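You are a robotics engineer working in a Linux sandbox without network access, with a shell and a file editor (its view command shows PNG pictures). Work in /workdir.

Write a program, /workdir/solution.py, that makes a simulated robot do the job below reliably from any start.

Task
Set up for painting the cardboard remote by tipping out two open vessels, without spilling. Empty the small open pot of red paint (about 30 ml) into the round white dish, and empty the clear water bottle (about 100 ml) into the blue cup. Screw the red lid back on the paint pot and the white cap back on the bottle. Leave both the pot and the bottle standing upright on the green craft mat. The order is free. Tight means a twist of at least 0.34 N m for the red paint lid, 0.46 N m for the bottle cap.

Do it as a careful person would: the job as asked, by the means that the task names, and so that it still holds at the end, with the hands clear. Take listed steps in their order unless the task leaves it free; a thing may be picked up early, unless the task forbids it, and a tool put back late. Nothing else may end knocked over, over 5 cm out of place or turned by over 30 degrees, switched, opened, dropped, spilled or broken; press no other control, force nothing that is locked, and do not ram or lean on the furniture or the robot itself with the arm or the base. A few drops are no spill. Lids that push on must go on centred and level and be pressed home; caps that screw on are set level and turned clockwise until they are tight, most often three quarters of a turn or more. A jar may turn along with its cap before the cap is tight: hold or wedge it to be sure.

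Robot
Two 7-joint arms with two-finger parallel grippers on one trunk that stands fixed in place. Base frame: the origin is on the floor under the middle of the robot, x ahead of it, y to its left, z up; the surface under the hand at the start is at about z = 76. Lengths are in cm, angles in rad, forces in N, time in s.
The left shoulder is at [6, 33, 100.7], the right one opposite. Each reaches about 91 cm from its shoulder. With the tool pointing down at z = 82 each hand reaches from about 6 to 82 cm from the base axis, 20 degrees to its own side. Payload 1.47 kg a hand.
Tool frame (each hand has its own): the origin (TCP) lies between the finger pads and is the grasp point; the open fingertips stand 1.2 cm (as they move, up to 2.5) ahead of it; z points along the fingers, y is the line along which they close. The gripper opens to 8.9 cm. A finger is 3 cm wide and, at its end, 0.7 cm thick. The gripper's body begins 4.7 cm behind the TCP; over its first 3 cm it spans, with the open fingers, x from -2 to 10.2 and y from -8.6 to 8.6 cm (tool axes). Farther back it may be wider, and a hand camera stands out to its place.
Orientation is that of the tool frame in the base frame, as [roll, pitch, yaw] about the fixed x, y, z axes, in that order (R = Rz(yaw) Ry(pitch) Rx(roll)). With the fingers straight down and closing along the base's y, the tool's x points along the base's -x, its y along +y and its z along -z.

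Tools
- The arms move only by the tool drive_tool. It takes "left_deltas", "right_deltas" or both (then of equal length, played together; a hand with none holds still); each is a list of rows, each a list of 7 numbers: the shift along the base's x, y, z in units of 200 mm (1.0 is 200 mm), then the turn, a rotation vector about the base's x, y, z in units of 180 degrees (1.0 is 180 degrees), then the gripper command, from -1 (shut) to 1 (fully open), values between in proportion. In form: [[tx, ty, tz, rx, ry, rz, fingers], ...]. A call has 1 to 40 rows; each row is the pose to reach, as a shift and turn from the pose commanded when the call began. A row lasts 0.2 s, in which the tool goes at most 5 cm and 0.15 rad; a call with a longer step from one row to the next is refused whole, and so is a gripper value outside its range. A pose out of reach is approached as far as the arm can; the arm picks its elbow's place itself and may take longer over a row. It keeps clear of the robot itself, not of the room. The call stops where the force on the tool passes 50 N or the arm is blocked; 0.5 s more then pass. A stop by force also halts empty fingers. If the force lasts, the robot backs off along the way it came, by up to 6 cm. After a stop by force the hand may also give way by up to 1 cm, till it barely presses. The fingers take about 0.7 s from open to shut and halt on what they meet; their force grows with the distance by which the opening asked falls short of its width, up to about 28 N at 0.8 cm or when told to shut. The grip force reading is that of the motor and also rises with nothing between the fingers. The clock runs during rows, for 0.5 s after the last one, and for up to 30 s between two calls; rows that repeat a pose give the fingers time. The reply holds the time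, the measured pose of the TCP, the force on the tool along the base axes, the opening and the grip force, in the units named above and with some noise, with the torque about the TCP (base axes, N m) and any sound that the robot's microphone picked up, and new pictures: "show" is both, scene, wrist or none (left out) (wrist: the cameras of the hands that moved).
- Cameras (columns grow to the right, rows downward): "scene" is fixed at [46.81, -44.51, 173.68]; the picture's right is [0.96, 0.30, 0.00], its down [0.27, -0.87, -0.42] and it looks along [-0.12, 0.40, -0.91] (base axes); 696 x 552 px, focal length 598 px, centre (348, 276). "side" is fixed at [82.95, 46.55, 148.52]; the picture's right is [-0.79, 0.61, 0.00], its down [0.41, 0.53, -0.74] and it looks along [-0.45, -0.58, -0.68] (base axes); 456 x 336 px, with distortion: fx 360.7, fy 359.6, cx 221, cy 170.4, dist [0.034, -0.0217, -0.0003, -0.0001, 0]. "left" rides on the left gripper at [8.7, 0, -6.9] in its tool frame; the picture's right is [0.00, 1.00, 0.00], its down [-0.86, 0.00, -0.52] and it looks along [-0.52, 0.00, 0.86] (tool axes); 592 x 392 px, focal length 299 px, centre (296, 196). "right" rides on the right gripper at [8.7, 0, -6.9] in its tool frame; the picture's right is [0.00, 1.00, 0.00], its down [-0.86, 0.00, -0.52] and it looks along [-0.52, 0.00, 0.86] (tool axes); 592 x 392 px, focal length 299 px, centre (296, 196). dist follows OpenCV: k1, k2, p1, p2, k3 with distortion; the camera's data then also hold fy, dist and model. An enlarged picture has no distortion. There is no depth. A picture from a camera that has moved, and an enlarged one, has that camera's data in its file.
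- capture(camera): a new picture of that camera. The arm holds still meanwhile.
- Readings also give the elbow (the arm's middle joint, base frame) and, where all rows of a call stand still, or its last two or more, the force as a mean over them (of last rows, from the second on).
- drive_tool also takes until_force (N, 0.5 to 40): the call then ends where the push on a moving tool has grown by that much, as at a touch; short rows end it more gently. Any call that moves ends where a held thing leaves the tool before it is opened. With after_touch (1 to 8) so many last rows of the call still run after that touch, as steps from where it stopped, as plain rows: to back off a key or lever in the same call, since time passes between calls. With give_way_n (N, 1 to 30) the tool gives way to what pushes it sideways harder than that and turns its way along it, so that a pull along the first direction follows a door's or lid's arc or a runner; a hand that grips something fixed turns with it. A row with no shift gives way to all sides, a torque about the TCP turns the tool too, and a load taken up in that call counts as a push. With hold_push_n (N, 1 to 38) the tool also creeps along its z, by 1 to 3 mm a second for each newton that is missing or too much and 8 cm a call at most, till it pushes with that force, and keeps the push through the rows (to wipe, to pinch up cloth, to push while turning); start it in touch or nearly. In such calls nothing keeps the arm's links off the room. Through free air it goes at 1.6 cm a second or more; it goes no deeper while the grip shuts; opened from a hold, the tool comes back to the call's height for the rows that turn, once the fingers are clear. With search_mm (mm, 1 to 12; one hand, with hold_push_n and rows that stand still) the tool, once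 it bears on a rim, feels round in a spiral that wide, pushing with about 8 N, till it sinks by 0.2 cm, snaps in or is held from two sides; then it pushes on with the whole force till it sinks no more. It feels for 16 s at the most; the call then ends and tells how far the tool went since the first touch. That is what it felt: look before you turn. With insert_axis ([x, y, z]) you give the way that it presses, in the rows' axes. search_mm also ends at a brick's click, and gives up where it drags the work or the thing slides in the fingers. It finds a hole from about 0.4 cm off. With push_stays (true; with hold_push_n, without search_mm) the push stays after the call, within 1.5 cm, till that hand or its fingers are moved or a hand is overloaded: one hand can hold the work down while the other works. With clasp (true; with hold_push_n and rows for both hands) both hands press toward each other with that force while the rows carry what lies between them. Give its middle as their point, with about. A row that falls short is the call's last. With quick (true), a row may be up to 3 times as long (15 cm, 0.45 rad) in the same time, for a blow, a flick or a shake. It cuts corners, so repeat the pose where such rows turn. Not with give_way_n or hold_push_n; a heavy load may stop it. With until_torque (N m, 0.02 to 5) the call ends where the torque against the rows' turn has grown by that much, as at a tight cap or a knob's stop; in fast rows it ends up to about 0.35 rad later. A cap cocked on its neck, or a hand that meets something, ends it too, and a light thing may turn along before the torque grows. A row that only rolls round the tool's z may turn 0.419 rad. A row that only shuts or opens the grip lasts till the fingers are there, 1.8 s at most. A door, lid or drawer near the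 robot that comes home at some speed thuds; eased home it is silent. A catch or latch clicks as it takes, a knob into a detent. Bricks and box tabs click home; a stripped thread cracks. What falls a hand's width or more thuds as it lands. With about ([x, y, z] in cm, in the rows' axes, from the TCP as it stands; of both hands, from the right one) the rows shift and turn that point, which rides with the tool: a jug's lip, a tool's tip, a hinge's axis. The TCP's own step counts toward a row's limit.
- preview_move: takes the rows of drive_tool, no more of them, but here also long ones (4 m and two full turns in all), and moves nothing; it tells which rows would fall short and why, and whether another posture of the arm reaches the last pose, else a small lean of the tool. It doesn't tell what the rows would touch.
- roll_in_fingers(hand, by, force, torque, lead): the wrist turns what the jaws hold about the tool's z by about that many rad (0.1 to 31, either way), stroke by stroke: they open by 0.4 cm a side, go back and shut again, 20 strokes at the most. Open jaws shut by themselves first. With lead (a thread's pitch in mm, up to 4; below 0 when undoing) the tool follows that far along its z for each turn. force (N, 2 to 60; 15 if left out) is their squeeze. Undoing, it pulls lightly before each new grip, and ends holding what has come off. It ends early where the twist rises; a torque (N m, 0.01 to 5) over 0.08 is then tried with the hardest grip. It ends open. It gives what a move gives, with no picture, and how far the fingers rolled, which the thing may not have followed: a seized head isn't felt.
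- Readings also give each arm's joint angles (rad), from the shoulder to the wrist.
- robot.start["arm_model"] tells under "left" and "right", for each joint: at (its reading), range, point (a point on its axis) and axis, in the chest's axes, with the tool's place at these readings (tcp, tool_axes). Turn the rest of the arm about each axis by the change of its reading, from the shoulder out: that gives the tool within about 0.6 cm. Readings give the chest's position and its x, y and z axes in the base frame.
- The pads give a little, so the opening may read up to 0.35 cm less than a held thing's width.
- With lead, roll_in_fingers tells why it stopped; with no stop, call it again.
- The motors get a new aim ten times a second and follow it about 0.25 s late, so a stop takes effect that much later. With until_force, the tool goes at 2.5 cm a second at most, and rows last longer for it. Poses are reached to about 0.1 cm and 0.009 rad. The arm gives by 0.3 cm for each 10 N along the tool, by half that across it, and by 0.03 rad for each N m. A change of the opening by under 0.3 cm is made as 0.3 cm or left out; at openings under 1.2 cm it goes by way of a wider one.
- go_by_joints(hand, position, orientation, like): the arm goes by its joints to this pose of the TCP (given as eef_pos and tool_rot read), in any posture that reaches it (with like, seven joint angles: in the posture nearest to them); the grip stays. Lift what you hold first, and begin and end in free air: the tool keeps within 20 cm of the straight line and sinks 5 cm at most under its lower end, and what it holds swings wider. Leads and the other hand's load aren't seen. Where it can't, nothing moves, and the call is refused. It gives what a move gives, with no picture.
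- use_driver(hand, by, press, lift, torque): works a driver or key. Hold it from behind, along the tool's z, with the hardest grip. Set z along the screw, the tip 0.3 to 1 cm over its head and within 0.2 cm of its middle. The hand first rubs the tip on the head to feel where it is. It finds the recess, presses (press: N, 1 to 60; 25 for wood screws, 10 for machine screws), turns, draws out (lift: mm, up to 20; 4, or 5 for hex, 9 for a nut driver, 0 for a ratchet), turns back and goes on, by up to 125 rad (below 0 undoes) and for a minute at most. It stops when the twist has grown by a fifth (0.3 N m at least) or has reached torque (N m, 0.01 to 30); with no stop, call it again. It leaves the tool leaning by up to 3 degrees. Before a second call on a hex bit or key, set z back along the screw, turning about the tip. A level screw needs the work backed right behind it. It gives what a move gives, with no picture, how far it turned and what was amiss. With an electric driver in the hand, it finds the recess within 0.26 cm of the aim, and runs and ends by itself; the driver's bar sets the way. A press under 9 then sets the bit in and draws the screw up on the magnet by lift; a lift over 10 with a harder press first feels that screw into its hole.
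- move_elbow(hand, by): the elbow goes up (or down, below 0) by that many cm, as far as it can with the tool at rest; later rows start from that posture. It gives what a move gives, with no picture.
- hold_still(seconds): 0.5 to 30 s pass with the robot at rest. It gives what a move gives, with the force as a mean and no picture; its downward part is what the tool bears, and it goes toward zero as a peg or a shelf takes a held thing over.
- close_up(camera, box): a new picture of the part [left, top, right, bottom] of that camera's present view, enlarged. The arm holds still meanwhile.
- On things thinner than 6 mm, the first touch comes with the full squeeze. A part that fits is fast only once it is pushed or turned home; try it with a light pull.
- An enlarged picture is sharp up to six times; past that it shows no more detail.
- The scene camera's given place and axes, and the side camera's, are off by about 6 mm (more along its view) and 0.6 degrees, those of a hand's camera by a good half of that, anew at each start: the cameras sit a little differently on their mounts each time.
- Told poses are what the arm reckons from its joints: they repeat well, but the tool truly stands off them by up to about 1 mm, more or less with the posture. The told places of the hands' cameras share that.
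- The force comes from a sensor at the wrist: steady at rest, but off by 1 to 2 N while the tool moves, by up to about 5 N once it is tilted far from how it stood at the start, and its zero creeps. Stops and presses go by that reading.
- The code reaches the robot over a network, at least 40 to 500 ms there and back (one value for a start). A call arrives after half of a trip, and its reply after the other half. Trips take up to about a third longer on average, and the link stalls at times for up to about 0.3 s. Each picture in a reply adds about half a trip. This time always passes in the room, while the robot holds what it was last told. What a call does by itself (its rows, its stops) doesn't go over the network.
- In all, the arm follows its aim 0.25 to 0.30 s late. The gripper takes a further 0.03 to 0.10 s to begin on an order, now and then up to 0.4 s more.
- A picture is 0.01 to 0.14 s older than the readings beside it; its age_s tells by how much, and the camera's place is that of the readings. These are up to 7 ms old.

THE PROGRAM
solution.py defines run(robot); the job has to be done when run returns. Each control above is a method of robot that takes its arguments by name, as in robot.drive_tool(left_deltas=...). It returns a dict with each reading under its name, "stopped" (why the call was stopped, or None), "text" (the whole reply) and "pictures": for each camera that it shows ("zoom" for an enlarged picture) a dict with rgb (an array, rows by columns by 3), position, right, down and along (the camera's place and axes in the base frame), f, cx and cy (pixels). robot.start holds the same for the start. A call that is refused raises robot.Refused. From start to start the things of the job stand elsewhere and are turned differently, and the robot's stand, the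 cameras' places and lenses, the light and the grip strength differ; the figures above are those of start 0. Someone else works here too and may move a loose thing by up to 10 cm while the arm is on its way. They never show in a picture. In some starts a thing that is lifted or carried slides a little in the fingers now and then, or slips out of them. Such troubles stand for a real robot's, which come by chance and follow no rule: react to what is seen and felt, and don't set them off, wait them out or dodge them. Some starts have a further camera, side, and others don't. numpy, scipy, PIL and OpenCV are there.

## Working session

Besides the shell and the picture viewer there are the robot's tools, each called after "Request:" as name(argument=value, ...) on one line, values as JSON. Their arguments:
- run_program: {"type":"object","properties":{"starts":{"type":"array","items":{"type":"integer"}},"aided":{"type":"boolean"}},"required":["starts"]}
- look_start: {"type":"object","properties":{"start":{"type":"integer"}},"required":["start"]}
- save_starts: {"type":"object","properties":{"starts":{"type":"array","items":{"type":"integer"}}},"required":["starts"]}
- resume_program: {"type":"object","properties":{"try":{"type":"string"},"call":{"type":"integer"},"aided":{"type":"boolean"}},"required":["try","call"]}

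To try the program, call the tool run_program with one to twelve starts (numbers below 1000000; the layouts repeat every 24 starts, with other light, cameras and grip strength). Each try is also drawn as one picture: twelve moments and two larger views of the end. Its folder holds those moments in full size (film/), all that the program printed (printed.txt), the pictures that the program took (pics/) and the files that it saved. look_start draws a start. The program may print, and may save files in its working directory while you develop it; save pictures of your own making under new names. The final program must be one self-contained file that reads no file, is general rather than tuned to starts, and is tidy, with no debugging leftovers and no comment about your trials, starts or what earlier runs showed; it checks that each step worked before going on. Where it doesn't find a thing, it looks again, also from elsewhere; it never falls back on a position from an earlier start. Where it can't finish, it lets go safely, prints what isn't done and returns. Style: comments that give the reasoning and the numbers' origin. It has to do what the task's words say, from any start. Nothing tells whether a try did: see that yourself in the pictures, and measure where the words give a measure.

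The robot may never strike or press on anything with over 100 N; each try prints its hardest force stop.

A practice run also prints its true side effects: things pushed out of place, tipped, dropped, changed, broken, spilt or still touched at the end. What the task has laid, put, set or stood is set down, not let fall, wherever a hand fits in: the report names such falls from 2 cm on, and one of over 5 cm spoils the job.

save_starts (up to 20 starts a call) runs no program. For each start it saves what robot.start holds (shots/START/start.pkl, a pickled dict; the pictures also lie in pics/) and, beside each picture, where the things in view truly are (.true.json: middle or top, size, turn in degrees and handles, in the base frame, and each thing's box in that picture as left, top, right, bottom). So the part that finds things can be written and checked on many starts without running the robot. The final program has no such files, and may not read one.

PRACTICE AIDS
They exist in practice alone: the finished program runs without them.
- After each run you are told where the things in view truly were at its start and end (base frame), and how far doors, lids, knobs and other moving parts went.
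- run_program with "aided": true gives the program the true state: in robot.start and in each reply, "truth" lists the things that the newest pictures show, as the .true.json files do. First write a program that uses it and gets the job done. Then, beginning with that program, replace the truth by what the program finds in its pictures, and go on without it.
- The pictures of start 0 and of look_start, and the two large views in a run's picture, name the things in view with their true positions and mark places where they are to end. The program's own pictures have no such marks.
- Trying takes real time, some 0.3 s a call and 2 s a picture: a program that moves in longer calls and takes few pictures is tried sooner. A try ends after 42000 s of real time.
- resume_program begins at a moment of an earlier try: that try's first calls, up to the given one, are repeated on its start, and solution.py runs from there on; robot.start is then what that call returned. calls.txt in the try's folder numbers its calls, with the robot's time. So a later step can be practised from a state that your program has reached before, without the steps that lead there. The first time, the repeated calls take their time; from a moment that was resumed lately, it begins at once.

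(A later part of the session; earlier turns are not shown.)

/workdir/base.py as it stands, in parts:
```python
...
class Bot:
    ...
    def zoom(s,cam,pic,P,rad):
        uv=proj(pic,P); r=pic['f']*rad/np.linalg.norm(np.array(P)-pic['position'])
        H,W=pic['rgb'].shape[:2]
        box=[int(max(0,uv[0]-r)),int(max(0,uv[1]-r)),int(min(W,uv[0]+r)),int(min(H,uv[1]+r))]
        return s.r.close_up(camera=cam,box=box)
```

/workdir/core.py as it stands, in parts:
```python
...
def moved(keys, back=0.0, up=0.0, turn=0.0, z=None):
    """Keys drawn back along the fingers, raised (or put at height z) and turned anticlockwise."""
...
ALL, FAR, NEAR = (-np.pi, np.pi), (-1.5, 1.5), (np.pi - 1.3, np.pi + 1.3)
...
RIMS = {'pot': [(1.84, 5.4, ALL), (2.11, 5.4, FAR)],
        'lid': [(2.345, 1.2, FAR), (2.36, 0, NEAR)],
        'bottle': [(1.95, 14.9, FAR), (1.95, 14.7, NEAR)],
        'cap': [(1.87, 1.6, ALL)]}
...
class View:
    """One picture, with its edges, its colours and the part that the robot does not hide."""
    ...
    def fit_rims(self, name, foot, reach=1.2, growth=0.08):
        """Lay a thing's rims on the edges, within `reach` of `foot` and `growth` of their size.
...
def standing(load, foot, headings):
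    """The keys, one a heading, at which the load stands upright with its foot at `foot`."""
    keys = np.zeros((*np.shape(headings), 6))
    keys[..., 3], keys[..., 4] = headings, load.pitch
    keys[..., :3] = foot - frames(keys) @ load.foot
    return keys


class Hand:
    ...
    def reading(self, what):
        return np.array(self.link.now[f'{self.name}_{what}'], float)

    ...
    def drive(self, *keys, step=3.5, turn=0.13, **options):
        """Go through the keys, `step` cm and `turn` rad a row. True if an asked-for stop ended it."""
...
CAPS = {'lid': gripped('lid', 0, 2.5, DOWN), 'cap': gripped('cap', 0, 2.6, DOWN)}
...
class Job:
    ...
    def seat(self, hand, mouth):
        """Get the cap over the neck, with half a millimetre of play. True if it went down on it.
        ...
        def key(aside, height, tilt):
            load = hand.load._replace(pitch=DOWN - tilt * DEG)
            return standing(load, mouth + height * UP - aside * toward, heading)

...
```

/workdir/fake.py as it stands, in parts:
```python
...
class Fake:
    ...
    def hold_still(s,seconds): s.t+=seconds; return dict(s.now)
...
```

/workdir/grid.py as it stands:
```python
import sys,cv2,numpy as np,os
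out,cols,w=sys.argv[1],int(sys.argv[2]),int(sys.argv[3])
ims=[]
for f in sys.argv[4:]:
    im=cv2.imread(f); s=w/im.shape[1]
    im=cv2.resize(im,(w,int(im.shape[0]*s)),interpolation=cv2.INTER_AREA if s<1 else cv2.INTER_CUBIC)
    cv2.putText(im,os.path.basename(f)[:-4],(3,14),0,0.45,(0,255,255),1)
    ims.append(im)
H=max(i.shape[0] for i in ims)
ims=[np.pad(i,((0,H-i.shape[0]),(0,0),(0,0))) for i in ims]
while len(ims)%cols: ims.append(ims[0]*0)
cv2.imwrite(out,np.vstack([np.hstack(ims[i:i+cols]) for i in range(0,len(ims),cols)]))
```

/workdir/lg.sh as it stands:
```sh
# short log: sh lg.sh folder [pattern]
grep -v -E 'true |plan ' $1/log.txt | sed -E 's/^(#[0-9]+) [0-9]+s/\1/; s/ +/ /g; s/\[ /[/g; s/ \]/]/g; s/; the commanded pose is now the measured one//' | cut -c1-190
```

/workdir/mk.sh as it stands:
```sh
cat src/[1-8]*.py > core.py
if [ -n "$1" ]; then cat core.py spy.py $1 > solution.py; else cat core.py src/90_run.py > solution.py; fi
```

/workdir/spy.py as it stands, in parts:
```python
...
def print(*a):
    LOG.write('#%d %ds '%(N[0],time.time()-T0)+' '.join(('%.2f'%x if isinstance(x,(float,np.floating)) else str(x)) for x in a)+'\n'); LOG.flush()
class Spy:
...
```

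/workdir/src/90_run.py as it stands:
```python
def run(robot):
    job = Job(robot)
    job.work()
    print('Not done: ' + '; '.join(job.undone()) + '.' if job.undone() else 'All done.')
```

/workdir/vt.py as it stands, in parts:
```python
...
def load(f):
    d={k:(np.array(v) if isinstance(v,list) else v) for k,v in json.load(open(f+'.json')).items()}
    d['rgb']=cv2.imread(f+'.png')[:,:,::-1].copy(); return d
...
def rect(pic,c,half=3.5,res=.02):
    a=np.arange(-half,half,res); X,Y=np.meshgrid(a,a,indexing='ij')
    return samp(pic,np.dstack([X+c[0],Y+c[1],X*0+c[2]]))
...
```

View /workdir/tmp/a.png

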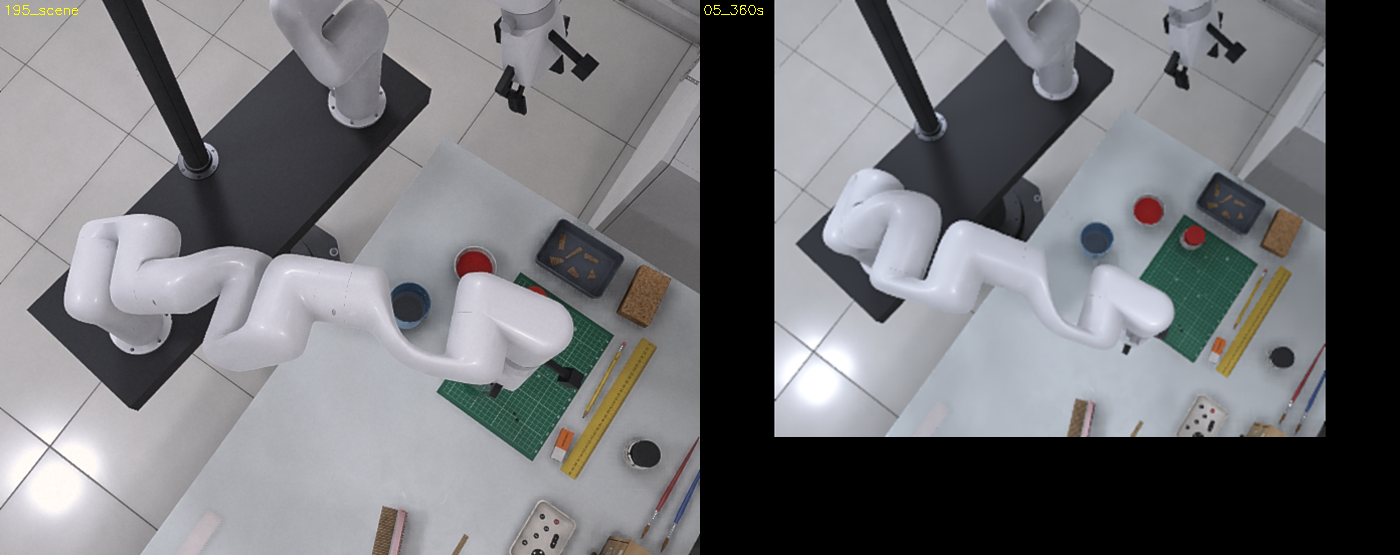

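```bash
cd /workdir && python - <<'E'
import pickle,json,numpy as np
s=pickle.load(open('shots/5/start.pkl','rb'))
am=json.dumps(s['arm_model'],default=lambda a:np.asarray(a).tolist())
open('res.py','w').write('''AM=%s
def resumed(robot):
    sp=Spy(robot); st=dict(robot.start); st.setdefault('arm_model',AM)
    if 'left_eef_pos' not in st or 'chest axes' not in st: st={**st,**sp.hold_still(seconds=0.5)}
    st['pictures']={c:sp.capture(camera=c)['pictures'][c] for c in ('scene','left','right')}
    sp.start=st; job=Job(sp)
    for h in job.hands.values():
        if h.reading('grasp_force')>10: h.order=-1.0
    return job
'''%am)
E
cat res.py > e9.py; cat >> e9.py <<'E'
def run(robot):
    job=resumed(robot); h=job.hands['right']; L=job.link
    h.load=CAPS['cap']; h.around=True
    print('q',h.q,h.key)
    o=L.call
    def call(c,**k):
        r=o(c,**k); print(c,len(k.get('right_deltas',[])),'t',L.now['t'],h.position,h.q,h.reading('contact_force'),[l for l in L.now['text'].splitlines() if ':' not in l[:22]][:3]); return r
    L.call=call
    mouth=np.array([64.11,2.31+.1,76.3+16.8])
    try:
        print('seat',job.seat(h,mouth))
        h.drive(moved(h.key,z=100.7),step=1)
    except Trouble as t: print('T',t,L.now['text'])
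    L.call=o
    try:
        h.drive(moved(h.key,z=98),step=1)
    except Trouble as t: print('T',t)
    h.drive(moved(h.key,turn=-0.5)); hd=h.key[3]
    print(L.robot.T['bottle'])
    for dx in (-.15,-.1,-.05,0,.05,.1,.15):
        for dy in (-.15,-.1,-.05,0,.05,.1,.15):
            k=standing(h.load,np.array([64.03+dx,2.22+dy,93.1]),hd)
            h.drive(moved(k,up=.5),step=1); t0=h.reading('torque'); f0=h.reading('contact_force'); p0=h.position
            st=h.drive(moved(k,up=-.3),step=.08,until_force=2.5)
            print('peck',dx,dy,st,p0[:2]-k[:2],h.position-k[:3],h.reading('contact_force')-f0,np.round((h.reading('torque')-t0)*100))
            h.drive(moved(h.key,z=k[2]+.5))
    print(L.robot.T['bottle'])
E
sh mk.sh e9.py; python -c "import solution"
```

```text
Traceback (most recent call last):
  File "<string>", line 1, in <module>
    import solution
  File "/workdir/solution.py", line 1349, in <module>
    AM={"left": {"at": [1.57237, -0.74264, -0.85067, 2.03837, -0.53285, 1.63555, -2.30453], "range": [[-3.05433, 3.05433], [-2.02458, 2.05949], [-3.05433, 3.05433], [-0.05236, 3.15905], [-3.05433, 3.05433], [-1.65806, 3.10669], [-3.05433, 3.05433]], "point": [[6.0, 33.0, 0.0], [6.0, 33.0, 0.0], [6.03, 52.81, 21.58], [9.97, 50.26, 23.93], [35.55, 27.9, 32.84], [35.55, 27.9, 32.84], [40.64, 22.25, 23.15]], "axis": [[0.0, 0.0, -1.0], [1.0, -0.0016, 0.0], [-0.0011, -0.6762, -0.7367], [0.6604, 0.5527, -0.5083], [-0.6698, 0.7396, -0.0661], [0.7413, 0.6712, -0.0017], [0.0004, 0.0021, 1.0]], "slides": [false, false, false, false, false, false, false], "tcp": [40.64, 22.22, 8.17], "tool_axes": [[-1.0, -0.0022, 0.0004], [-0.0022, 1.0, -0.0021], [-0.0004, -0.0021, -1.0]]}, "right": {"at": [1.56486, -0.58102, -0.88837, 2.00207, -0.44139, 1.53519, -2.36003], "range":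 [[-3.05433, 3.05433], [-2.02458, 2.05949], [-3.05433, 3.05433], [-0.05236, 3.15905], [-3.05433, 3.05433], [-1.65806, 3.10669], [-3.05433, 3.05433]], "point": [[6.0, -33.0, 0.0], [6.0, -33.0, 0.0], [5.9, -49.08, 24.49], [10.0, -46.34, 26.31], [36.79, -24.39, 32.12], [36.79, -24.39, 32.12], [42.19, -19.04, 22.42]], "axis": [[0.0, 0.0, 1.0], [-1.0, 0.0059, 0.0], [-0.0033, -0.5488, 0.8359], [-0.6268, 0.6525, 0.4259], [0.7092, 0.7042, -0.035], [-0.7046, 0.7096, -0.0012], [0.0013, -0.0004, -1.0]], "slides": [false, false, false, false, false, false, false], "tcp": [42.21, -19.04, 7.44], "tool_axes": [[-1.0, -0.0003, -0.0013], [-0.0003, 1.0, -0.0004], [0.0013, -0.0004, -1.0]]}}
                                                                                                                                                                                                                                                                                                                                                                                                                                                                                                                                                                                                                          ^^^^^
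NameError: name 'false' is not defined. Did you mean: 'False'?
```

Request:
resume_program(try="019_start29", call=174, aided=true)

```text
start 29: the program crashed; ended at 347 s after 0 calls; force stops 0; side effects: water bottle/cap is still touched; picture: runs/020_start29/film.png
truly, at the start (base frame, cm): red paint pot middle [42.5, 31.4, 78.7], turned -60.0 degrees; mixing dish middle [49.3, 19.1, 77.5], turned -26.0 degrees; green craft mat top [68.9, 11.1, 76.3], turned -84.0 degrees; water bottle middle [45.2, -35.5, 84.4], turned 158.0 degrees; brush water cup middle [44.8, 3.5, 80.3], turned 133.0 degrees; red paint lid middle [34.9, 22.4, 76.6], turned -84.0 degrees; card offcut middle [60.8, 31.7, 76.5], turned 46.0 degrees; card offcut middle [59.2, 35.7, 76.5], turned -59.0 degrees; card offcut middle [62.5, 35.2, 76.5], turned -104.0 degrees; bottle cap middle [62.2, -14.8, 76.8], turned -84.0 degrees; scrap tray middle [63.8, 34.2, 77.5], turned -84.0 degrees; card offcut middle [64.9, 31.9, 76.5], turned -14.0 degrees; card offcut middle [65.7, 36.8, 76.5], turned 16.0 degrees; card offcut middle [67.6, 34.1, 76.5], turned 131.0 degrees
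truly, at the end (base frame, cm): red paint pot middle [62.0, 20.5, 79.0], turned -106.0 degrees; mixing dish middle [49.3, 19.1, 77.5], turned -26.0 degrees; green craft mat top [68.9, 11.1, 76.3], turned -84.0 degrees; water bottle middle [64.0, 2.2, 84.7], turned 162.0 degrees; brush water cup middle [44.8, 3.5, 80.3], turned 133.0 degrees; bottle cap middle [63.9, 1.9, 98.9], turned -53.0 degrees; red paint lid middle [62.0, 20.5, 81.5], turned -103.0 degrees; green craft mat middle [68.9, 11.1, 76.1], turned -85.0 degrees; eraser middle [83.4, 3.1, 76.6], turned -76.0 degrees; pencil middle [82.2, 18.6, 76.4], turned -82.0 degrees; ruler middle [86.1, 15.0, 76.1], turned -85.0 degrees; number key middle [88.4, -9.6, 76.5], turned -54.0 degrees; black paint lid middle [95.1, 11.0, 81.1], turned -74.0 degrees; power key middle [90.9, -8.6, 76.5], turned 127.0 degrees; number key middle [90.3, -10.8, 76.5], turned 130.0 degrees; number key middle [89.6, -13.0, 76.5], turned -108.0 degrees
 = runpy.run_path("solution.py")["run"](Robot())
          ~~~~~~~~~~~~~~^^^^^^^^^^^^^^^
  File "<frozen runpy>", line 294, in run_path
  File "<frozen runpy>", line 98, in _run_module_code
  File "<frozen runpy>", line 88, in _run_code
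  File "solution.py", line 1349, in <module>
    AM={"left": {"at": [1.57237, -0.74264, -0.85067, 2.03837, -0.53285, 1.63555, -2.30453], "range": [[-3.05433, 3.05433], [-2.02458, 2.05949], [-3.05433, 3.05433], [-0.05236, 3.15905], [-3.05433, 3.05433], [-1.65806, 3.10669], [-3.05433, 3.05433]], "point": [[6.0, 33.0, 0.0], [6.0, 33.0, 0.0], [6.03, 52.81, 21.58], [9.97, 50.26, 23.93], [35.55, 27.9, 32.84], [35.55, 27.9, 32.84], [40.64, 22.25, 23.15]], "axis": [[0.0, 0.0, -1.0], [1.0, -0.0016, 0.0], [-0.0011, -0.6762, -0.7367], [0.6604, 0.5527, -0.5083], [-0.6698, 0.7396, -0.0661], [0.7413, 0.6712, -0.0017], [0.0004, 0.0021, 1.0]], "slides": [false, false, false, false, false, false, false], "tcp": [40.64, 22.22, 8.17], "tool_axes": [[-1.0, -0.0022, 0.0004], [-0.0022, 1.0, -0.0021], [-0.0004, -0.0021, -1.0]]}, "right": {"at": [1.56486, -0.58102, -0.88837, 2.00207, -0.44139, 1.53519, -2.36003], "range": [[-3.05433, 3.05433], [-2.02458, 2.05949], [-3.05433, 3.05433], [-0.05236, 3.15905], [-3.05433, 3.05433], [-1.65806, 3.10669], [-3.05433, 3.05433]], "point": [[6.0, -33.0, 0.0], [6.0, -33.0, 0.0], [5.9, -49.08, 24.49], [10.0, -46.34, 26.31], [36.79, -24.39, 32.12], [36.79, -24.39, 32.12], [42.19, -19.04, 22.42]], "axis": [[0.0, 0.0, 1.0], [-1.0, 0.0059, 0.0], [-0.0033, -0.5488, 0.8359], [-0.6268, 0.6525, 0.4259], [0.7092, 0.7042, -0.035], [-0.7046, 0.7096, -0.0012], [0.0013, -0.0004, -1.0]], "slides": [false, false, false, false, false, false, false], "tcp": [42.21, -19.04, 7.44], "tool_axes": [[-1.0, -0.0003, -0.0013], [-0.0003, 1.0, -0.0004], [0.0013, -0.0004, -1.0]]}}
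                                                                                                                                                                                                                                                                                                                                                                                                                                                                                                                                                                                                                          ^^^^^
NameError: name 'false' is not defined. Did you mean: 'False'?
```

```bash
cd /workdir && sed -i 's/false/0/g' res.py e9.py && sh mk.sh e9.py; python -c "import solution" 2>&1 | tail -1
```

```text
(no output)
```

Request:
resume_program(try="019_start29", call=174, aided=true)

```text
start 29: the program ran to its end; ended at 574 s after 158 calls; force stops 0; side effects: water bottle/cap is still touched; picture: runs/021_start29/film.png
truly, at the start (base frame, cm): red paint pot middle [42.5, 31.4, 78.7], turned -60.0 degrees; mixing dish middle [49.3, 19.1, 77.5], turned -26.0 degrees; green craft mat top [68.9, 11.1, 76.3], turned -84.0 degrees; water bottle middle [45.2, -35.5, 84.4], turned 158.0 degrees; brush water cup middle [44.8, 3.5, 80.3], turned 133.0 degrees; red paint lid middle [34.9, 22.4, 76.6], turned -84.0 degrees; card offcut middle [60.8, 31.7, 76.5], turned 46.0 degrees; card offcut middle [59.2, 35.7, 76.5], turned -59.0 degrees; card offcut middle [62.5, 35.2, 76.5], turned -104.0 degrees; bottle cap middle [62.2, -14.8, 76.8], turned -84.0 degrees; scrap tray middle [63.8, 34.2, 77.5], turned -84.0 degrees; card offcut middle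 [64.9, 31.9, 76.5], turned -14.0 degrees; card offcut middle [65.7, 36.8, 76.5], turned 16.0 degrees; card offcut middle [67.6, 34.1, 76.5], turned 131.0 degrees
truly, at the end (base frame, cm): red paint pot middle [62.0, 20.5, 79.0], turned -106.0 degrees; mixing dish middle [49.3, 19.1, 77.5], turned -26.0 degrees; green craft mat top [68.9, 11.1, 76.3], turned -84.0 degrees; water bottle middle [64.2, 2.4, 86.1], turned 134.0 degrees; brush water cup middle [44.8, 3.5, 80.3], turned 133.0 degrees; bottle cap middle [64.2, 2.4, 94.4], turned -81.0 degrees; green craft mat middle [68.9, 11.1, 76.1], turned -85.0 degrees; red paint lid middle [62.0, 20.5, 81.5], turned -103.0 degrees; eraser middle [83.4, 3.1, 76.6], turned -76.0 degrees; pencil middle [82.2, 18.6, 76.4], turned -82.0 degrees; ruler middle [86.1, 15.0, 76.1], turned -85.0 degrees; power key middle [90.9, -8.6, 76.5], turned 127.0 degrees; black paint lid middle [95.1, 11.0, 81.1], turned -74.0 degrees; card offcut middle [60.8, 31.7, 76.5], turned 46.0 degrees; card offcut middle [64.9, 31.9, 76.5], turned -14.0 degrees; key dish middle [90.7, -12.7, 76.6], turned -84.0 degrees
```

```bash
cd /workdir; sh lg.sh runs/021_start29 | cut -c1-260 | sed 's/^#[0-9]* peck//' 
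```

```text
#3 q [0.53 0.95 0.04 0.49 -0.04 1.7 -2.87] [63.83 1.92 100.66 -2.86 1.57 0.]
#4 drive_tool 3 t 348.90 [64.26 2.46 96.29] [0.53 0.88 0.05 0.76 -0.04 1.51 -2.86] [0. -0.2 0.5] ["right joints allow a turn about the tool's z of: [6.109, -0.175]"]
#5 drive_tool 22 t 351.40 [64.23 2.53 95.69] [0.53 0.89 0.05 0.74 -0.04 1.51 -2.87] [-0.3 0.2 0.9] ["right joints allow a turn about the tool's z of: [6.109, -0.175]", "stopped in row 9 (rig
#5 depth 0.01
#6 drive_tool 5 t 353.60 [64.19 2.38 96.23] [0.53 1.06 0.05 0.42 -0.04 1.71 -2.87] [0.1 0. 0.6] ['right hand out of reach, approached as far as the arm can: row 4 (row 4: the arm is stretche
#7 drive_tool 25 t 354.80 [64.06 2.27 96.17] [0.53 1.15 0.05 0.27 -0.04 1.77 -2.87] [-0.2 0. 0.6] ['right hand out of reach, approached as far as the arm can: row 3 (row 3: the arm is stretc
#8 drive_tool 21 t 358.70 [64.08 2.4 94.77] [0.53 0.87 0.04 0.81 -0.03 1.48 -2.86] [-0.2 0. 0.6] ["right joints allow a turn about the tool's z of: [6.109, -0.175]", "stopped in row 17 (righ
#8 depth 0.92
#8 seat True
#9 drive_tool 6 t 360.30 [64.01 2.3 99.] [0.54 1.02 0.05 0.42 -0.04 1.72 -2.87] [0.4 0. 0.] ['right hand out of reach, approached as far as the arm can: row 5 (row 5: the arm is stretched; s
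#11 {'name': 'water bottle', 'centre': [63.9, 2.3, 87.9], 'size': [6.4, 6.4, 16.8], 'yaw': 134.0, 'tilt': 1, 'foot_top_z': [79.4, 96.3]}
 -0.15 -0.15 False [0. 0.03] [0.02 -0.04 -0.33] [0.1 -0.1 -0.3] [0. 3. 1.]
 -0.15 -0.10 False [-0.04 0.] [0.04 0.01 -0.26] [-0.1 0. 0.2] [-1. -1. 1.]
 -0.15 -0.05 False [-0.06 0.04] [-0.02 -0.01 -0.28] [0.3 0.2 -0.4] [-5. 4. 0.]
 -0.15 0 False [0.02 0.02] [0. -0.01 -0.28] [0.1 0.1 0.3] [-2. 4. -1.]
 -0.15 0.05 False [0. 0.09] [0. 0.01 -0.21] [-0.1 -0.3 0.3] [6. -1. 0.]
 -0.15 0.10 False [0.01 -0.03] [0.05 -0. -0.26] [0.2 0.2 0.4] [-5. 3. 0.]
 -0.15 0.15 False [-0.03 0.02] [-0.01 0.01 -0.29] [-0.2 0. -0.3] [0. -3. 1.]
 -0.10 -0.15 False [0.05 -0.01] [0.03 -0.01 -0.24] [-0.1 -0.1 0.1] [0. 0. 0.]
 -0.10 -0.10 False [0.06 0.02] [-0.01 -0.02 -0.28] [-0.4 0.3 0.1] [-5. -5. 1.]
 -0.10 -0.05 False [-0.07 0.01] [-0.02 0.01 -0.26] [-0.1 0.2 -0.1] [-2. -3. 1.]
 -0.10 0 False [0.03 -0.04] [0. -0.01 -0.24] [0.1 0.4 0.] [-5. 3. 0.]
 -0.10 0.05 False [-0.02 -0.02] [0.02 0.01 -0.26] [-0.2 0. -0.2] [0. -4. 1.]
 -0.10 0.10 False [0.01 -0.03] [0.01 -0.01 -0.26] [0. 0.1 0.] [-3. 1. 0.]
 -0.10 0.15 False [0.06 0.07] [0.01 0.02 -0.3] [0. 0.1 0.1] [-3. -1. 2.]
 -0.05 -0.15 False [0.02 -0.03] [-0. 0.05 -0.24] [0.1 -0.2 0.2] [5. 0. 0.]
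 -0.05 -0.10 False [0.01 -0.01] [0.02 -0.01 -0.25] [0.1 -0.3 0.1] [4. 1. 2.]
 -0.05 -0.05 False [0.04 -0.04] [0.01 -0.01 -0.24] [-0.2 0.1 0.1] [-1. -2. 0.]
 -0.05 0 False [-0.03 0.03] [0.04 0.02 -0.25] [0.1 0.3 0.3] [-6. 0. 0.]
 -0.05 0.05 False [-0.02 -0.02] [0.01 0.01 -0.36] [0.2 -0.1 0.] [1. 3. 1.]
 -0.05 0.10 False [-0.02 -0.02] [-0.04 0.01 -0.22] [0.2 0.1 0.2] [-1. 4. 0.]
 -0.05 0.15 False [0.03 0.03] [0.02 0.04 -0.26] [0. 0.1 0.] [-2. -1. 1.]
 0 -0.15 False [0.02 0.01] [0. -0. -0.28] [0. -0.1 -0.2] [2. 0. 0.]
 0 -0.10 False [0. 0.01] [0. 0.03 -0.22] [0.1 0. -0.4] [0. 1. 0.]
 0 -0.05 False [0.02 -0.03] [-0.03 -0.03 -0.31] [-0.1 0.4 0.2] [-3. -2. -1.]
 0 0 False [0.07 -0.01] [0.02 -0.01 -0.27] [-0.3 0.2 0.] [-4. -5. 1.]
 0 0.05 False [-0.03 -0.04] [0.01 0. -0.28] [0.6 0. 0.5] [0. 9. 1.]
 0 0.10 False [-0.02 -0.] [0.04 -0. -0.31] [0. 0.2 0.3] [-5. -1. 1.]
 0 0.15 False [-0.05 0.04] [0.06 0.05 -0.33] [0.2 0.1 0.] [-2. 3. 1.]
 0.05 -0.15 False [-0.03 0.03] [-0.01 -0.01 -0.26] [0.1 -0.1 0.] [2. 2. 0.]
 0.05 -0.10 False [-0.01 -0.01] [-0.01 -0.01 -0.25] [0.1 -0.1 -0.1] [1. 0. 0.]
 0.05 -0.05 False [0.02 -0.06] [-0.01 0.04 -0.27] [0.2 -0.1 0.2] [0. 1. 1.]
 0.05 0 False [-0.01 -0.03] [0.07 0. -0.29] [-0.2 -0.2 -0.2] [2. -1. 0.]
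 0.05 0.05 False [0. 0.07] [-0.02 -0.01 -0.32] [-0.1 -0.6 0.1] [10. -3. 0.]
 0.05 0.10 False [-0.01 -0.02] [0.03 -0.02 -0.25] [-0.1 0.1 -0.1] [-1. -2. -1.]
 0.05 0.15 False [-0.03 0.03] [0.03 -0.02 -0.25] [-0.5 0.3 -0.5] [-4. -8. 0.]
 0.10 -0.15 False [-0.03 0.04] [0.03 0.01 -0.27] [0. -0.1 0.1] [3. -2. 0.]
 0.10 -0.10 False [0. 0.02] [-0.06 0.02 -0.26] [-0.1 -0.6 0.3] [8. 0. 0.]
 0.10 -0.05 False [0.02 0.06] [-0.03 -0.02 -0.26] [-0.2 0.2 0.1] [-1. -1. 1.]
 0.10 0 False [0.06 -0.01] [-0.04 0.01 -0.28] [0. -0.4 -0.1] [5. -1. 0.]
 0.10 0.05 False [0.01 0.01] [0.03 0. -0.27] [-0.3 0.1 0.4] [0. -6. 1.]
 0.10 0.10 False [-0.05 0.03] [0.03 -0.02 -0.25] [0.1 0. 0.3] [-1. 1. 0.]
 0.10 0.15 False [-0.05 0.] [-0.01 0.07 -0.28] [0.1 -0.1 -0.1] [1. 1. 1.]
 0.15 -0.15 False [-0.02 -0.06] [-0.03 0.03 -0.23] [-0.2 0.2 -0.2] [-1. -2. -1.]
 0.15 -0.10 False [-0.01 0.02] [0.05 0.03 -0.28] [0.1 0.3 0.2] [-5. 4. 0.]
 0.15 -0.05 False [0.02 -0.03] [-0.03 0.06 -0.27] [-0.4 0.2 0.] [-2. -7. 0.]
 0.15 0 False [-0.03 -0.01] [0.01 -0.01 -0.27] [-0.2 0. -0.1] [0. -2. 0.]
 0.15 0.05 False [0.04 -0.04] [0.02 -0.03 -0.3] [0.1 0. 0.] [-1. 1. 1.]
 0.15 0.10 False [0.02 0.02] [0. -0.02 -0.25] [0.3 0. -0.3] [1. 6. 1.]
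 0.15 0.15 False [0.02 0.02] [-0.03 0.06 -0.3] [0.2 -0.1 -0.3] [2. 4. -1.]
#158 {'name': 'water bottle', 'centre': [64.2, 2.4, 86.1], 'size': [6.4, 6.4, 16.8], 'yaw': 134.0, 'tilt': 0, 'foot_top_z': [77.7, 94.5]}
```

```bash
cd /workdir
ls runs/019_start32/pics | sed -n '/1[45][0-9]_.*png/p' | tr '\n' ' '; python grid.py tmp/a.png 3 520 $(ls runs/019_start32/pics/1[45]?_*png | grep -A4 zoom | tail -8 | grep -v zoom | head -3)
```

```text
140_scene.png 141_right.png 142_left.png 143_side.png 145_scene.png 146_right.png 147_left.png 148_side.png 151_zoom.png 153_zoom.png 154_scene.png 155_right.png 156_left.png 157_side.png 
```

View /workdir/tmp/a.png

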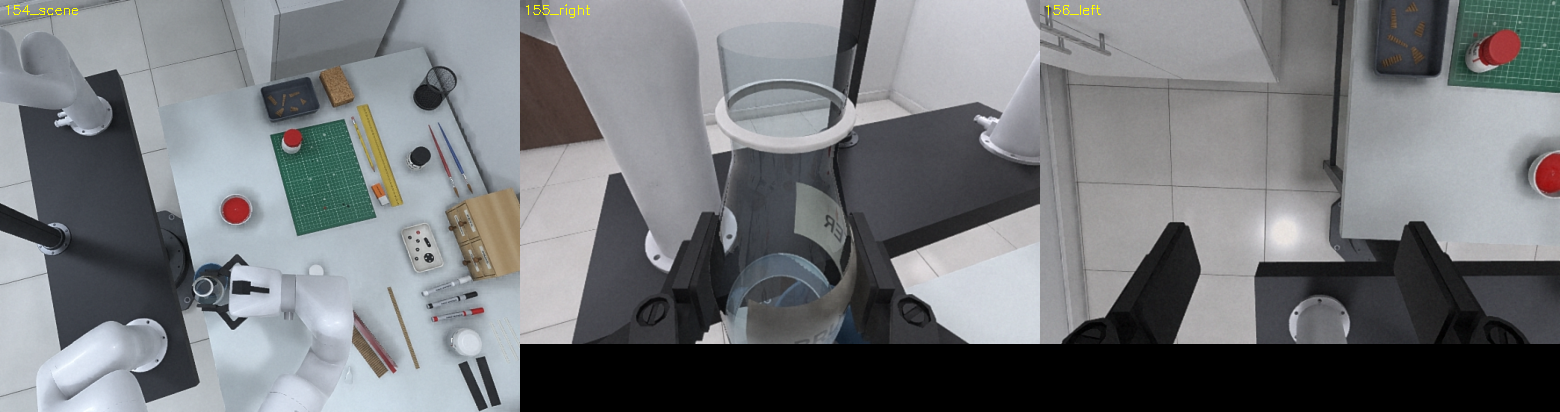

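```bash
cd /workdir && cat > ev.py <<'E'
import sys,re,numpy as np
for f in sys.argv[1:]:
    for l in open(f+'/log.txt'):
        m=re.search(r'true (\w+) (\w+) \[(.*?)\] -> (\w+) \[(.*?)\]',l)
        if m and m[2]==m[4]:
            a,b=(np.array(m[i].split(),float) for i in (3,5))
            if (m[2]=='world' and np.linalg.norm((a-b)[:2])>1.2) or m[2]!='world': print(f[5:],re.sub(' +',' ',l.strip())[:130])
        elif 'left the tool' in l or 'sound' in l: print(f[5:],l.strip()[:110])
E
python ev.py runs/019* runs/017*; cat > t_rim.py <<'E'
import glob,sys,cv2,numpy as np,vt,re
from core import *
out=[]
for d in sorted(glob.glob('runs/019*')):
    L=[l for l in open(d+'/log.txt') if 'sight bottle' in l][0]
    v=[np.array(x.split(),float) for x in re.findall(r'\[(.*?)\]',L)]
    n=0
    for f in sorted(glob.glob(d+'/pics/*zoom.png')):
        p=vt.load(f[:-4])
        if abs(p['position'][2]-107.6)<.5 and n<2:
            c=v[1+n]+[0,0,14.9]; n+=1
            im=vt.rect(p,c,2.5,.016); out.append(im); print(f,c)
cv2.imwrite('tmp/a.png',np.vstack([np.hstack(out[0:10:2]),np.hstack(out[1:10:2])])[:,:,::-1])
E
python t_rim.py >/dev/null
```

```text
019_start29 #181 1991s true bottle world [64. 2.2 84.7] -> world [64.4 -1.2 84.8] tilt 24 yaw 163.00
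019_start29 #182 2002s true bottle world [64.4 -1.2 84.8] -> world [63.2 -2.2 79.5] tilt 90 yaw 172.00
019_start30 #146 1851s true bottle left [0.45 0.02 1.01] -> left [ 0.16 -0.02 0.67] tilt 2 yaw -115.00
019_start31 #141 1798s true bottle right [0.44 0.06 1.41] -> right [-0.08 0.01 1.31] tilt 4 yaw -156.00
019_start32 #553 3950s true cap world [ 55.9 -13.5 92.7] -> world [ 58.1 -13.8 97.9] tilt 0 yaw -105.00
```

View /workdir/tmp/a.png

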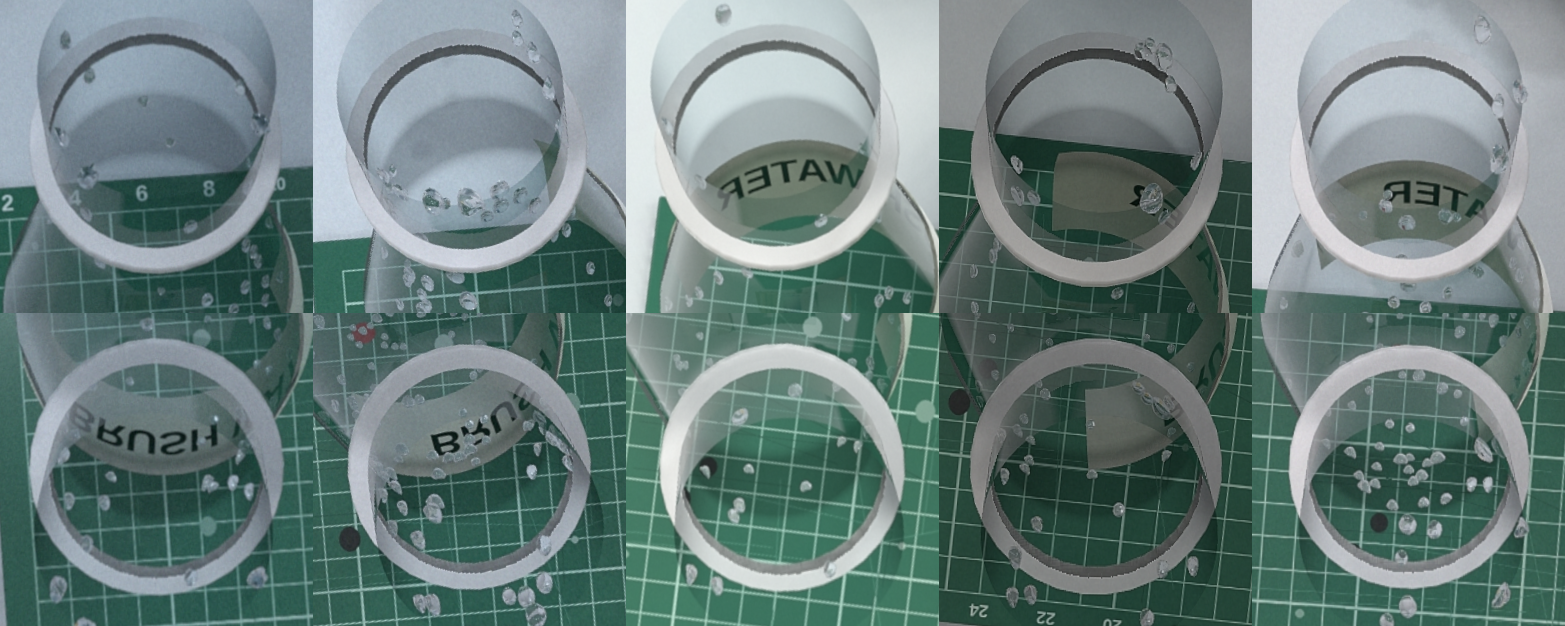

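```bash
cd /workdir && cat > t_rim.py <<'E'
import glob,sys,cv2,numpy as np,vt,re,pickle
import core
from core import *
def sights(d):
    """pairs of (name, foot, picture) for every two-view sighting; (name,None,picture) for in-hand"""
    Z=sorted(glob.glob(d+'/pics/*zoom.png'),key=lambda f:int(f.split('/')[-1].split('_')[0])); out=[]
    for l in open(d+'/log.txt'):
        w=l.split()
        if w[2]=='sight':
            v=[np.array(x.split(),float) for x in re.findall(r'\[(.*?)\]',l)]
            out+=[(w[3],v[0],Z.pop(0)[:-4]),(w[3],v[0],Z.pop(0)[:-4])]
        elif w[2]=='in': out.append((w[4],None,Z.pop(0)[:-4]))
        elif w[2]=='red': Z.pop(0)
    return out
if __name__=='__main__':
    S=[s for d in sorted(glob.glob('runs/019*')) for s in sights(d) if s[1] is not None]
    B=[(View(vt.load(f)),foot) for n,foot,f in S if n=='bottle']
    core.RIMS['bottle']=[(1.6,14.9,ALL),(1.96,14.9,FAR),(1.98,14.7,NEAR)]
    B=[(v,v.fit_rims('bottle',foot,1.2,.14)[0]) for v,foot in B]
    def sc(r): 
        core.RIMS['bottle']=r; return np.mean([v.fit_rims('bottle',foot,.1,.1)[1:] for v,foot in B],0)
    for a in (1.9,1.93,1.96,1.99): print('far',a,sc([(1.6,14.9,ALL),(a,14.9,FAR),(1.98,14.7,NEAR)]))
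    for a in (1.92,1.95,1.98,2.01):
        print('near',a,[sc([(1.6,14.9,ALL),(1.96,14.9,FAR),(a,h,NEAR)])[1].round(3) for h in (14.6,14.7,14.8)])
    for n,foot,f in S:
        if n=='lid' and '28' in f: print(f,View(vt.load(f)).fit_rims('lid',foot,1.5,.16))
E
python t_rim.py
```

```text
far 1.9 [1.032 0.582]
far 1.93 [1.015 0.53 ]
far 1.96 [1.006 0.542]
far 1.99 [0.996 0.583]
near 1.92 [np.float64(0.586), np.float64(0.645), np.float64(0.646)]
near 1.95 [np.float64(0.549), np.float64(0.6), np.float64(0.659)]
near 1.98 [np.float64(0.532), np.float64(0.542), np.float64(0.603)]
near 2.01 [np.float64(0.524), np.float64(0.533), np.float64(0.537)]
runs/019_start28/pics/082_zoom (array([36.081, 18.564, 76.   ]), np.float64(1.1145), np.float64(0.8556944222885624))
runs/019_start28/pics/085_zoom (array([37.496, 18.479, 76.   ]), np.float64(1.1145), np.float64(0.8233465698321417))
runs/019_start28/pics/193_zoom (array([35.771, 18.536, 76.   ]), np.float64(1.111), np.float64(0.8838518240068115))
runs/019_start28/pics/195_zoom (array([37.157, 18.479, 76.   ]), np.float64(1.111), np.float64(0.7768018719386995))
```

```bash
cd /workdir && cat > t_rim2.py <<'E'
from t_rim import *
S=[s for d in sorted(glob.glob('runs/019*')) for s in sights(d) if s[1] is not None]
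B0=[(View(vt.load(f)),foot) for n,foot,f in S if n=='bottle']
core.RIMS['bottle']=[(1.6,14.9,ALL),(1.9,14.9,ALL)]
B=[(v,v.fit_rims('bottle',foot,1.2,.14)[0]) for v,foot in B0]
def sc(r): 
    core.RIMS['bottle']=r; return np.mean([v.fit_rims('bottle',foot,.1,.1)[1:] for v,foot in B],0)
for a in (1.62,1.65,1.67,1.69): print('in',a,sc([(a,14.9,ALL),(1.97,14.9,ALL)]))
for h in (14.5,14.55,14.6,14.65,14.7): print('low',h,sc([(1.66,14.9,ALL),(1.97,14.9,ALL),(1.66,h,NEAR)]))
core.RIMS['bottle']=[(1.66,14.9,ALL),(1.97,14.9,ALL),(1.66,14.6,NEAR)]
R=[v.fit_rims('bottle',foot,1.6,.16) for v,foot in B0]
for a,b,(v,f) in zip(R[::2],R[1::2],B0[::2]): print(f[:2],a[0][:2],b[0][:2],np.array([a[1],b[1],a[2],b[2]]),(a[0]+b[0])[:2]/2)
E
python t_rim2.py; grep -h "true bottle.*-> world" runs/019*/log.txt | grep -v 'true bottle world' | cut -c1-110
```

```text
in 1.62 [1.012 0.638]
in 1.65 [1.01  0.634]
in 1.67 [1.    0.643]
in 1.69 [0.998 0.622]
low 14.5 [1.004 0.538]
low 14.55 [1.004 0.54 ]
low 14.6 [1.004 0.543]
low 14.65 [1.004 0.546]
low 14.7 [1.003 0.554]
[62.02 -5.98] [61.899 -5.873] [62.07 -6.28] [1.029 1.029 0.536 0.591] [61.985 -6.076]
[62.03 -5.95] [61.852 -5.893] [62.101 -6.25 ] [1.029 1.029 0.532 0.577] [61.977 -6.071]
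[64.01  1.97] [63.924  2.156] [64.153  2.406] [0.983 0.986 0.531 0.534] [64.038  2.281]
[ 55.91 -10.  ] [ 55.731 -10.007] [ 56.438 -10.7  ] [0.993 0.993 0.508 0.514] [ 56.084 -10.353]
[59.98 -8.03] [59.73  -7.208] [60.601 -7.515] [1.026 1.026 0.529 0.514] [60.165 -7.361]
[ 55.99 -14.02] [ 55.475 -13.941] [ 56.447 -13.706] [0.976 0.979 0.562 0.53 ] [ 55.961 -13.823]
[64.01  0.03] [64.046 -0.041] [64.024 -0.47 ] [0.989 0.989 0.544 0.538] [64.035 -0.255]
#250 2390s    true bottle right [ 0.36 -0.03  0.38] -> world [62.  -6.1 84.7] tilt 0 yaw 114.00
#317 2770s    true bottle left [1.36 0.04 0.74] -> world [62.4 -6.  84.9] tilt 1 yaw 35.00
#148 1825s    true bottle right [0.47 0.02 0.78] -> world [64.   2.2 84.7] tilt 0 yaw 162.00
#149 1878s    true bottle left [ 0.16 -0.02  0.67] -> world [ 56.  -10.3  84.7] tilt 1 yaw -116.00
#199 2174s    true bottle left [1.42 0.02 0.83] -> world [ 55.9 -10.5  84.7] tilt 1 yaw 165.00
#149 1883s    true bottle right [-0.08  0.01  1.31] -> world [60.1 -7.3 84.7] tilt 0 yaw -175.00
#196 2173s    true bottle left [ 1.34 -0.04  0.71] -> world [59.9 -7.2 84.7] tilt 0 yaw 106.00
#136 1508s    true bottle right [0.33 0.02 0.5 ] -> world [ 27.3 -41.4  84.4] tilt 0 yaw 142.00
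#176 1726s    true bottle right [ 0.33 -0.04  0.61] -> world [ 27.  -41.5  84.4] tilt 0 yaw -156.00
#216 1932s    true bottle right [ 0.41 -0.03  0.61] -> world [ 26.8 -41.5  84.4] tilt 0 yaw -95.00
#256 2111s    true bottle right [0.34 0.01 0.48] -> world [ 26.6 -41.4  84.4] tilt 0 yaw -34.00
#296 2298s    true bottle right [0.36 0.01 0.6 ] -> world [ 26.4 -41.3  84.4] tilt 0 yaw 26.00
#336 2499s    true bottle right [ 0.36 -0.02  0.55] -> world [ 26.2 -41.1  84.4] tilt 0 yaw 86.00
#376 2701s    true bottle right [0.31 0.03 0.49] -> world [ 26.1 -41.   84.4] tilt 0 yaw 146.00
#416 2913s    true bottle right [ 0.37 -0.04  0.58] -> world [ 25.9 -41.   84.4] tilt 0 yaw -155.00
#468 3484s    true bottle right [ 0.37 -0.02  0.69] -> world [ 56.  -13.8  84.7] tilt 0 yaw -144.00
#516 3756s    true bottle left [1.41 0.05 0.85] -> world [ 55.9 -13.6  84.9] tilt 1 yaw 133.00
#556 3966s    true bottle right [ 0.36 -0.    0.72] -> world [ 58.1 -13.8  84.7] tilt 0 yaw 133.00
#149 1924s    true bottle right [0.23 0.06 0.16] -> world [64.  -0.3 84.7] tilt 0 yaw 146.00
#198 2189s    true bottle left [ 1.56 -0.04  0.76] -> world [64.4  0.  88.7] tilt 1 yaw 63.00
```

```bash
cd /workdir && cat > t_rim2.py <<'E'
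from t_rim import *
S=[s for d in sorted(glob.glob('runs/019*')) for s in sights(d) if s[1] is not None]
B0=[(View(vt.load(f)),foot) for n,foot,f in S if n=='bottle']
M=lambda p:[(p[0],14.9,FAR),(p[1],14.9,NEAR),(1.95,14.9,FAR),(1.95,14.7,NEAR),(p[0],p[2],(-1.2,1.2))]
p=[1.7,1.7,14.7]; core.RIMS['bottle']=M(p)
B=[(v,v.fit_rims('bottle',foot,1.2,.14)[0]) for v,foot in B0]
def sc(r): 
    core.RIMS['bottle']=r; return np.mean([v.fit_rims('bottle',foot,.1,.1)[2] for v,foot in B],0)
for i in (0,1,2,0,1):
    T=[p[:i]+[round(p[i]+d,3)]+p[i+1:] for d in (-.09,-.06,-.03,-.015,0,.015,.03,.06)]; s=np.array([sc(M(t)) for t in T]); p=T[s.argmax()]; print(p,s)
core.RIMS['bottle']=M(p)
R=[v.fit_rims('bottle',foot,1.6,.16) for v,foot in B0]
for a,b,(v,f) in zip(R[::2],R[1::2],B0[::2]): print(f[:2],a[0][:2],b[0][:2],np.array([a[1],b[1],a[2],b[2]]),(a[0]+b[0])[:2]/2)
E
python t_rim2.py
```

```text
[1.67, 1.7, 14.7] [0.584 0.639 0.657 0.633 0.59  0.55  0.528 0.529]
[1.67, 1.64, 14.7] [0.719 0.758 0.725 0.691 0.657 0.634 0.618 0.608]
[1.67, 1.64, 14.64] [0.777 0.793 0.785 0.774 0.758 0.739 0.72  0.692]
[1.67, 1.64, 14.64] [0.66  0.691 0.749 0.78  0.793 0.78  0.741 0.633]
[1.67, 1.64, 14.64] [0.669 0.679 0.75  0.779 0.793 0.787 0.764 0.697]
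[62.02 -5.98] [61.906 -5.873] [62.063 -6.28 ] [1.032 1.036 0.795 0.805] [61.985 -6.076]
[62.03 -5.95] [61.859 -5.893] [62.094 -6.25 ] [1.032 1.032 0.785 0.81 ] [61.977 -6.071]
[64.01  1.97] [63.931  2.156] [64.146  2.406] [0.986 0.989 0.786 0.807] [64.038  2.281]
[ 55.91 -10.  ] [ 55.731 -10.007] [ 56.439 -10.7  ] [0.996 0.996 0.771 0.776] [ 56.085 -10.353]
[59.98 -8.03] [59.744 -7.208] [60.594 -7.516] [1.029 1.028 0.763 0.805] [60.169 -7.362]
[ 55.99 -14.02] [ 55.476 -13.941] [ 56.447 -13.713] [0.979 0.979 0.698 0.824] [ 55.962 -13.827]
[64.01  0.03] [64.053 -0.034] [64.024 -0.477] [0.993 0.993 0.762 0.774] [64.038 -0.255]
```

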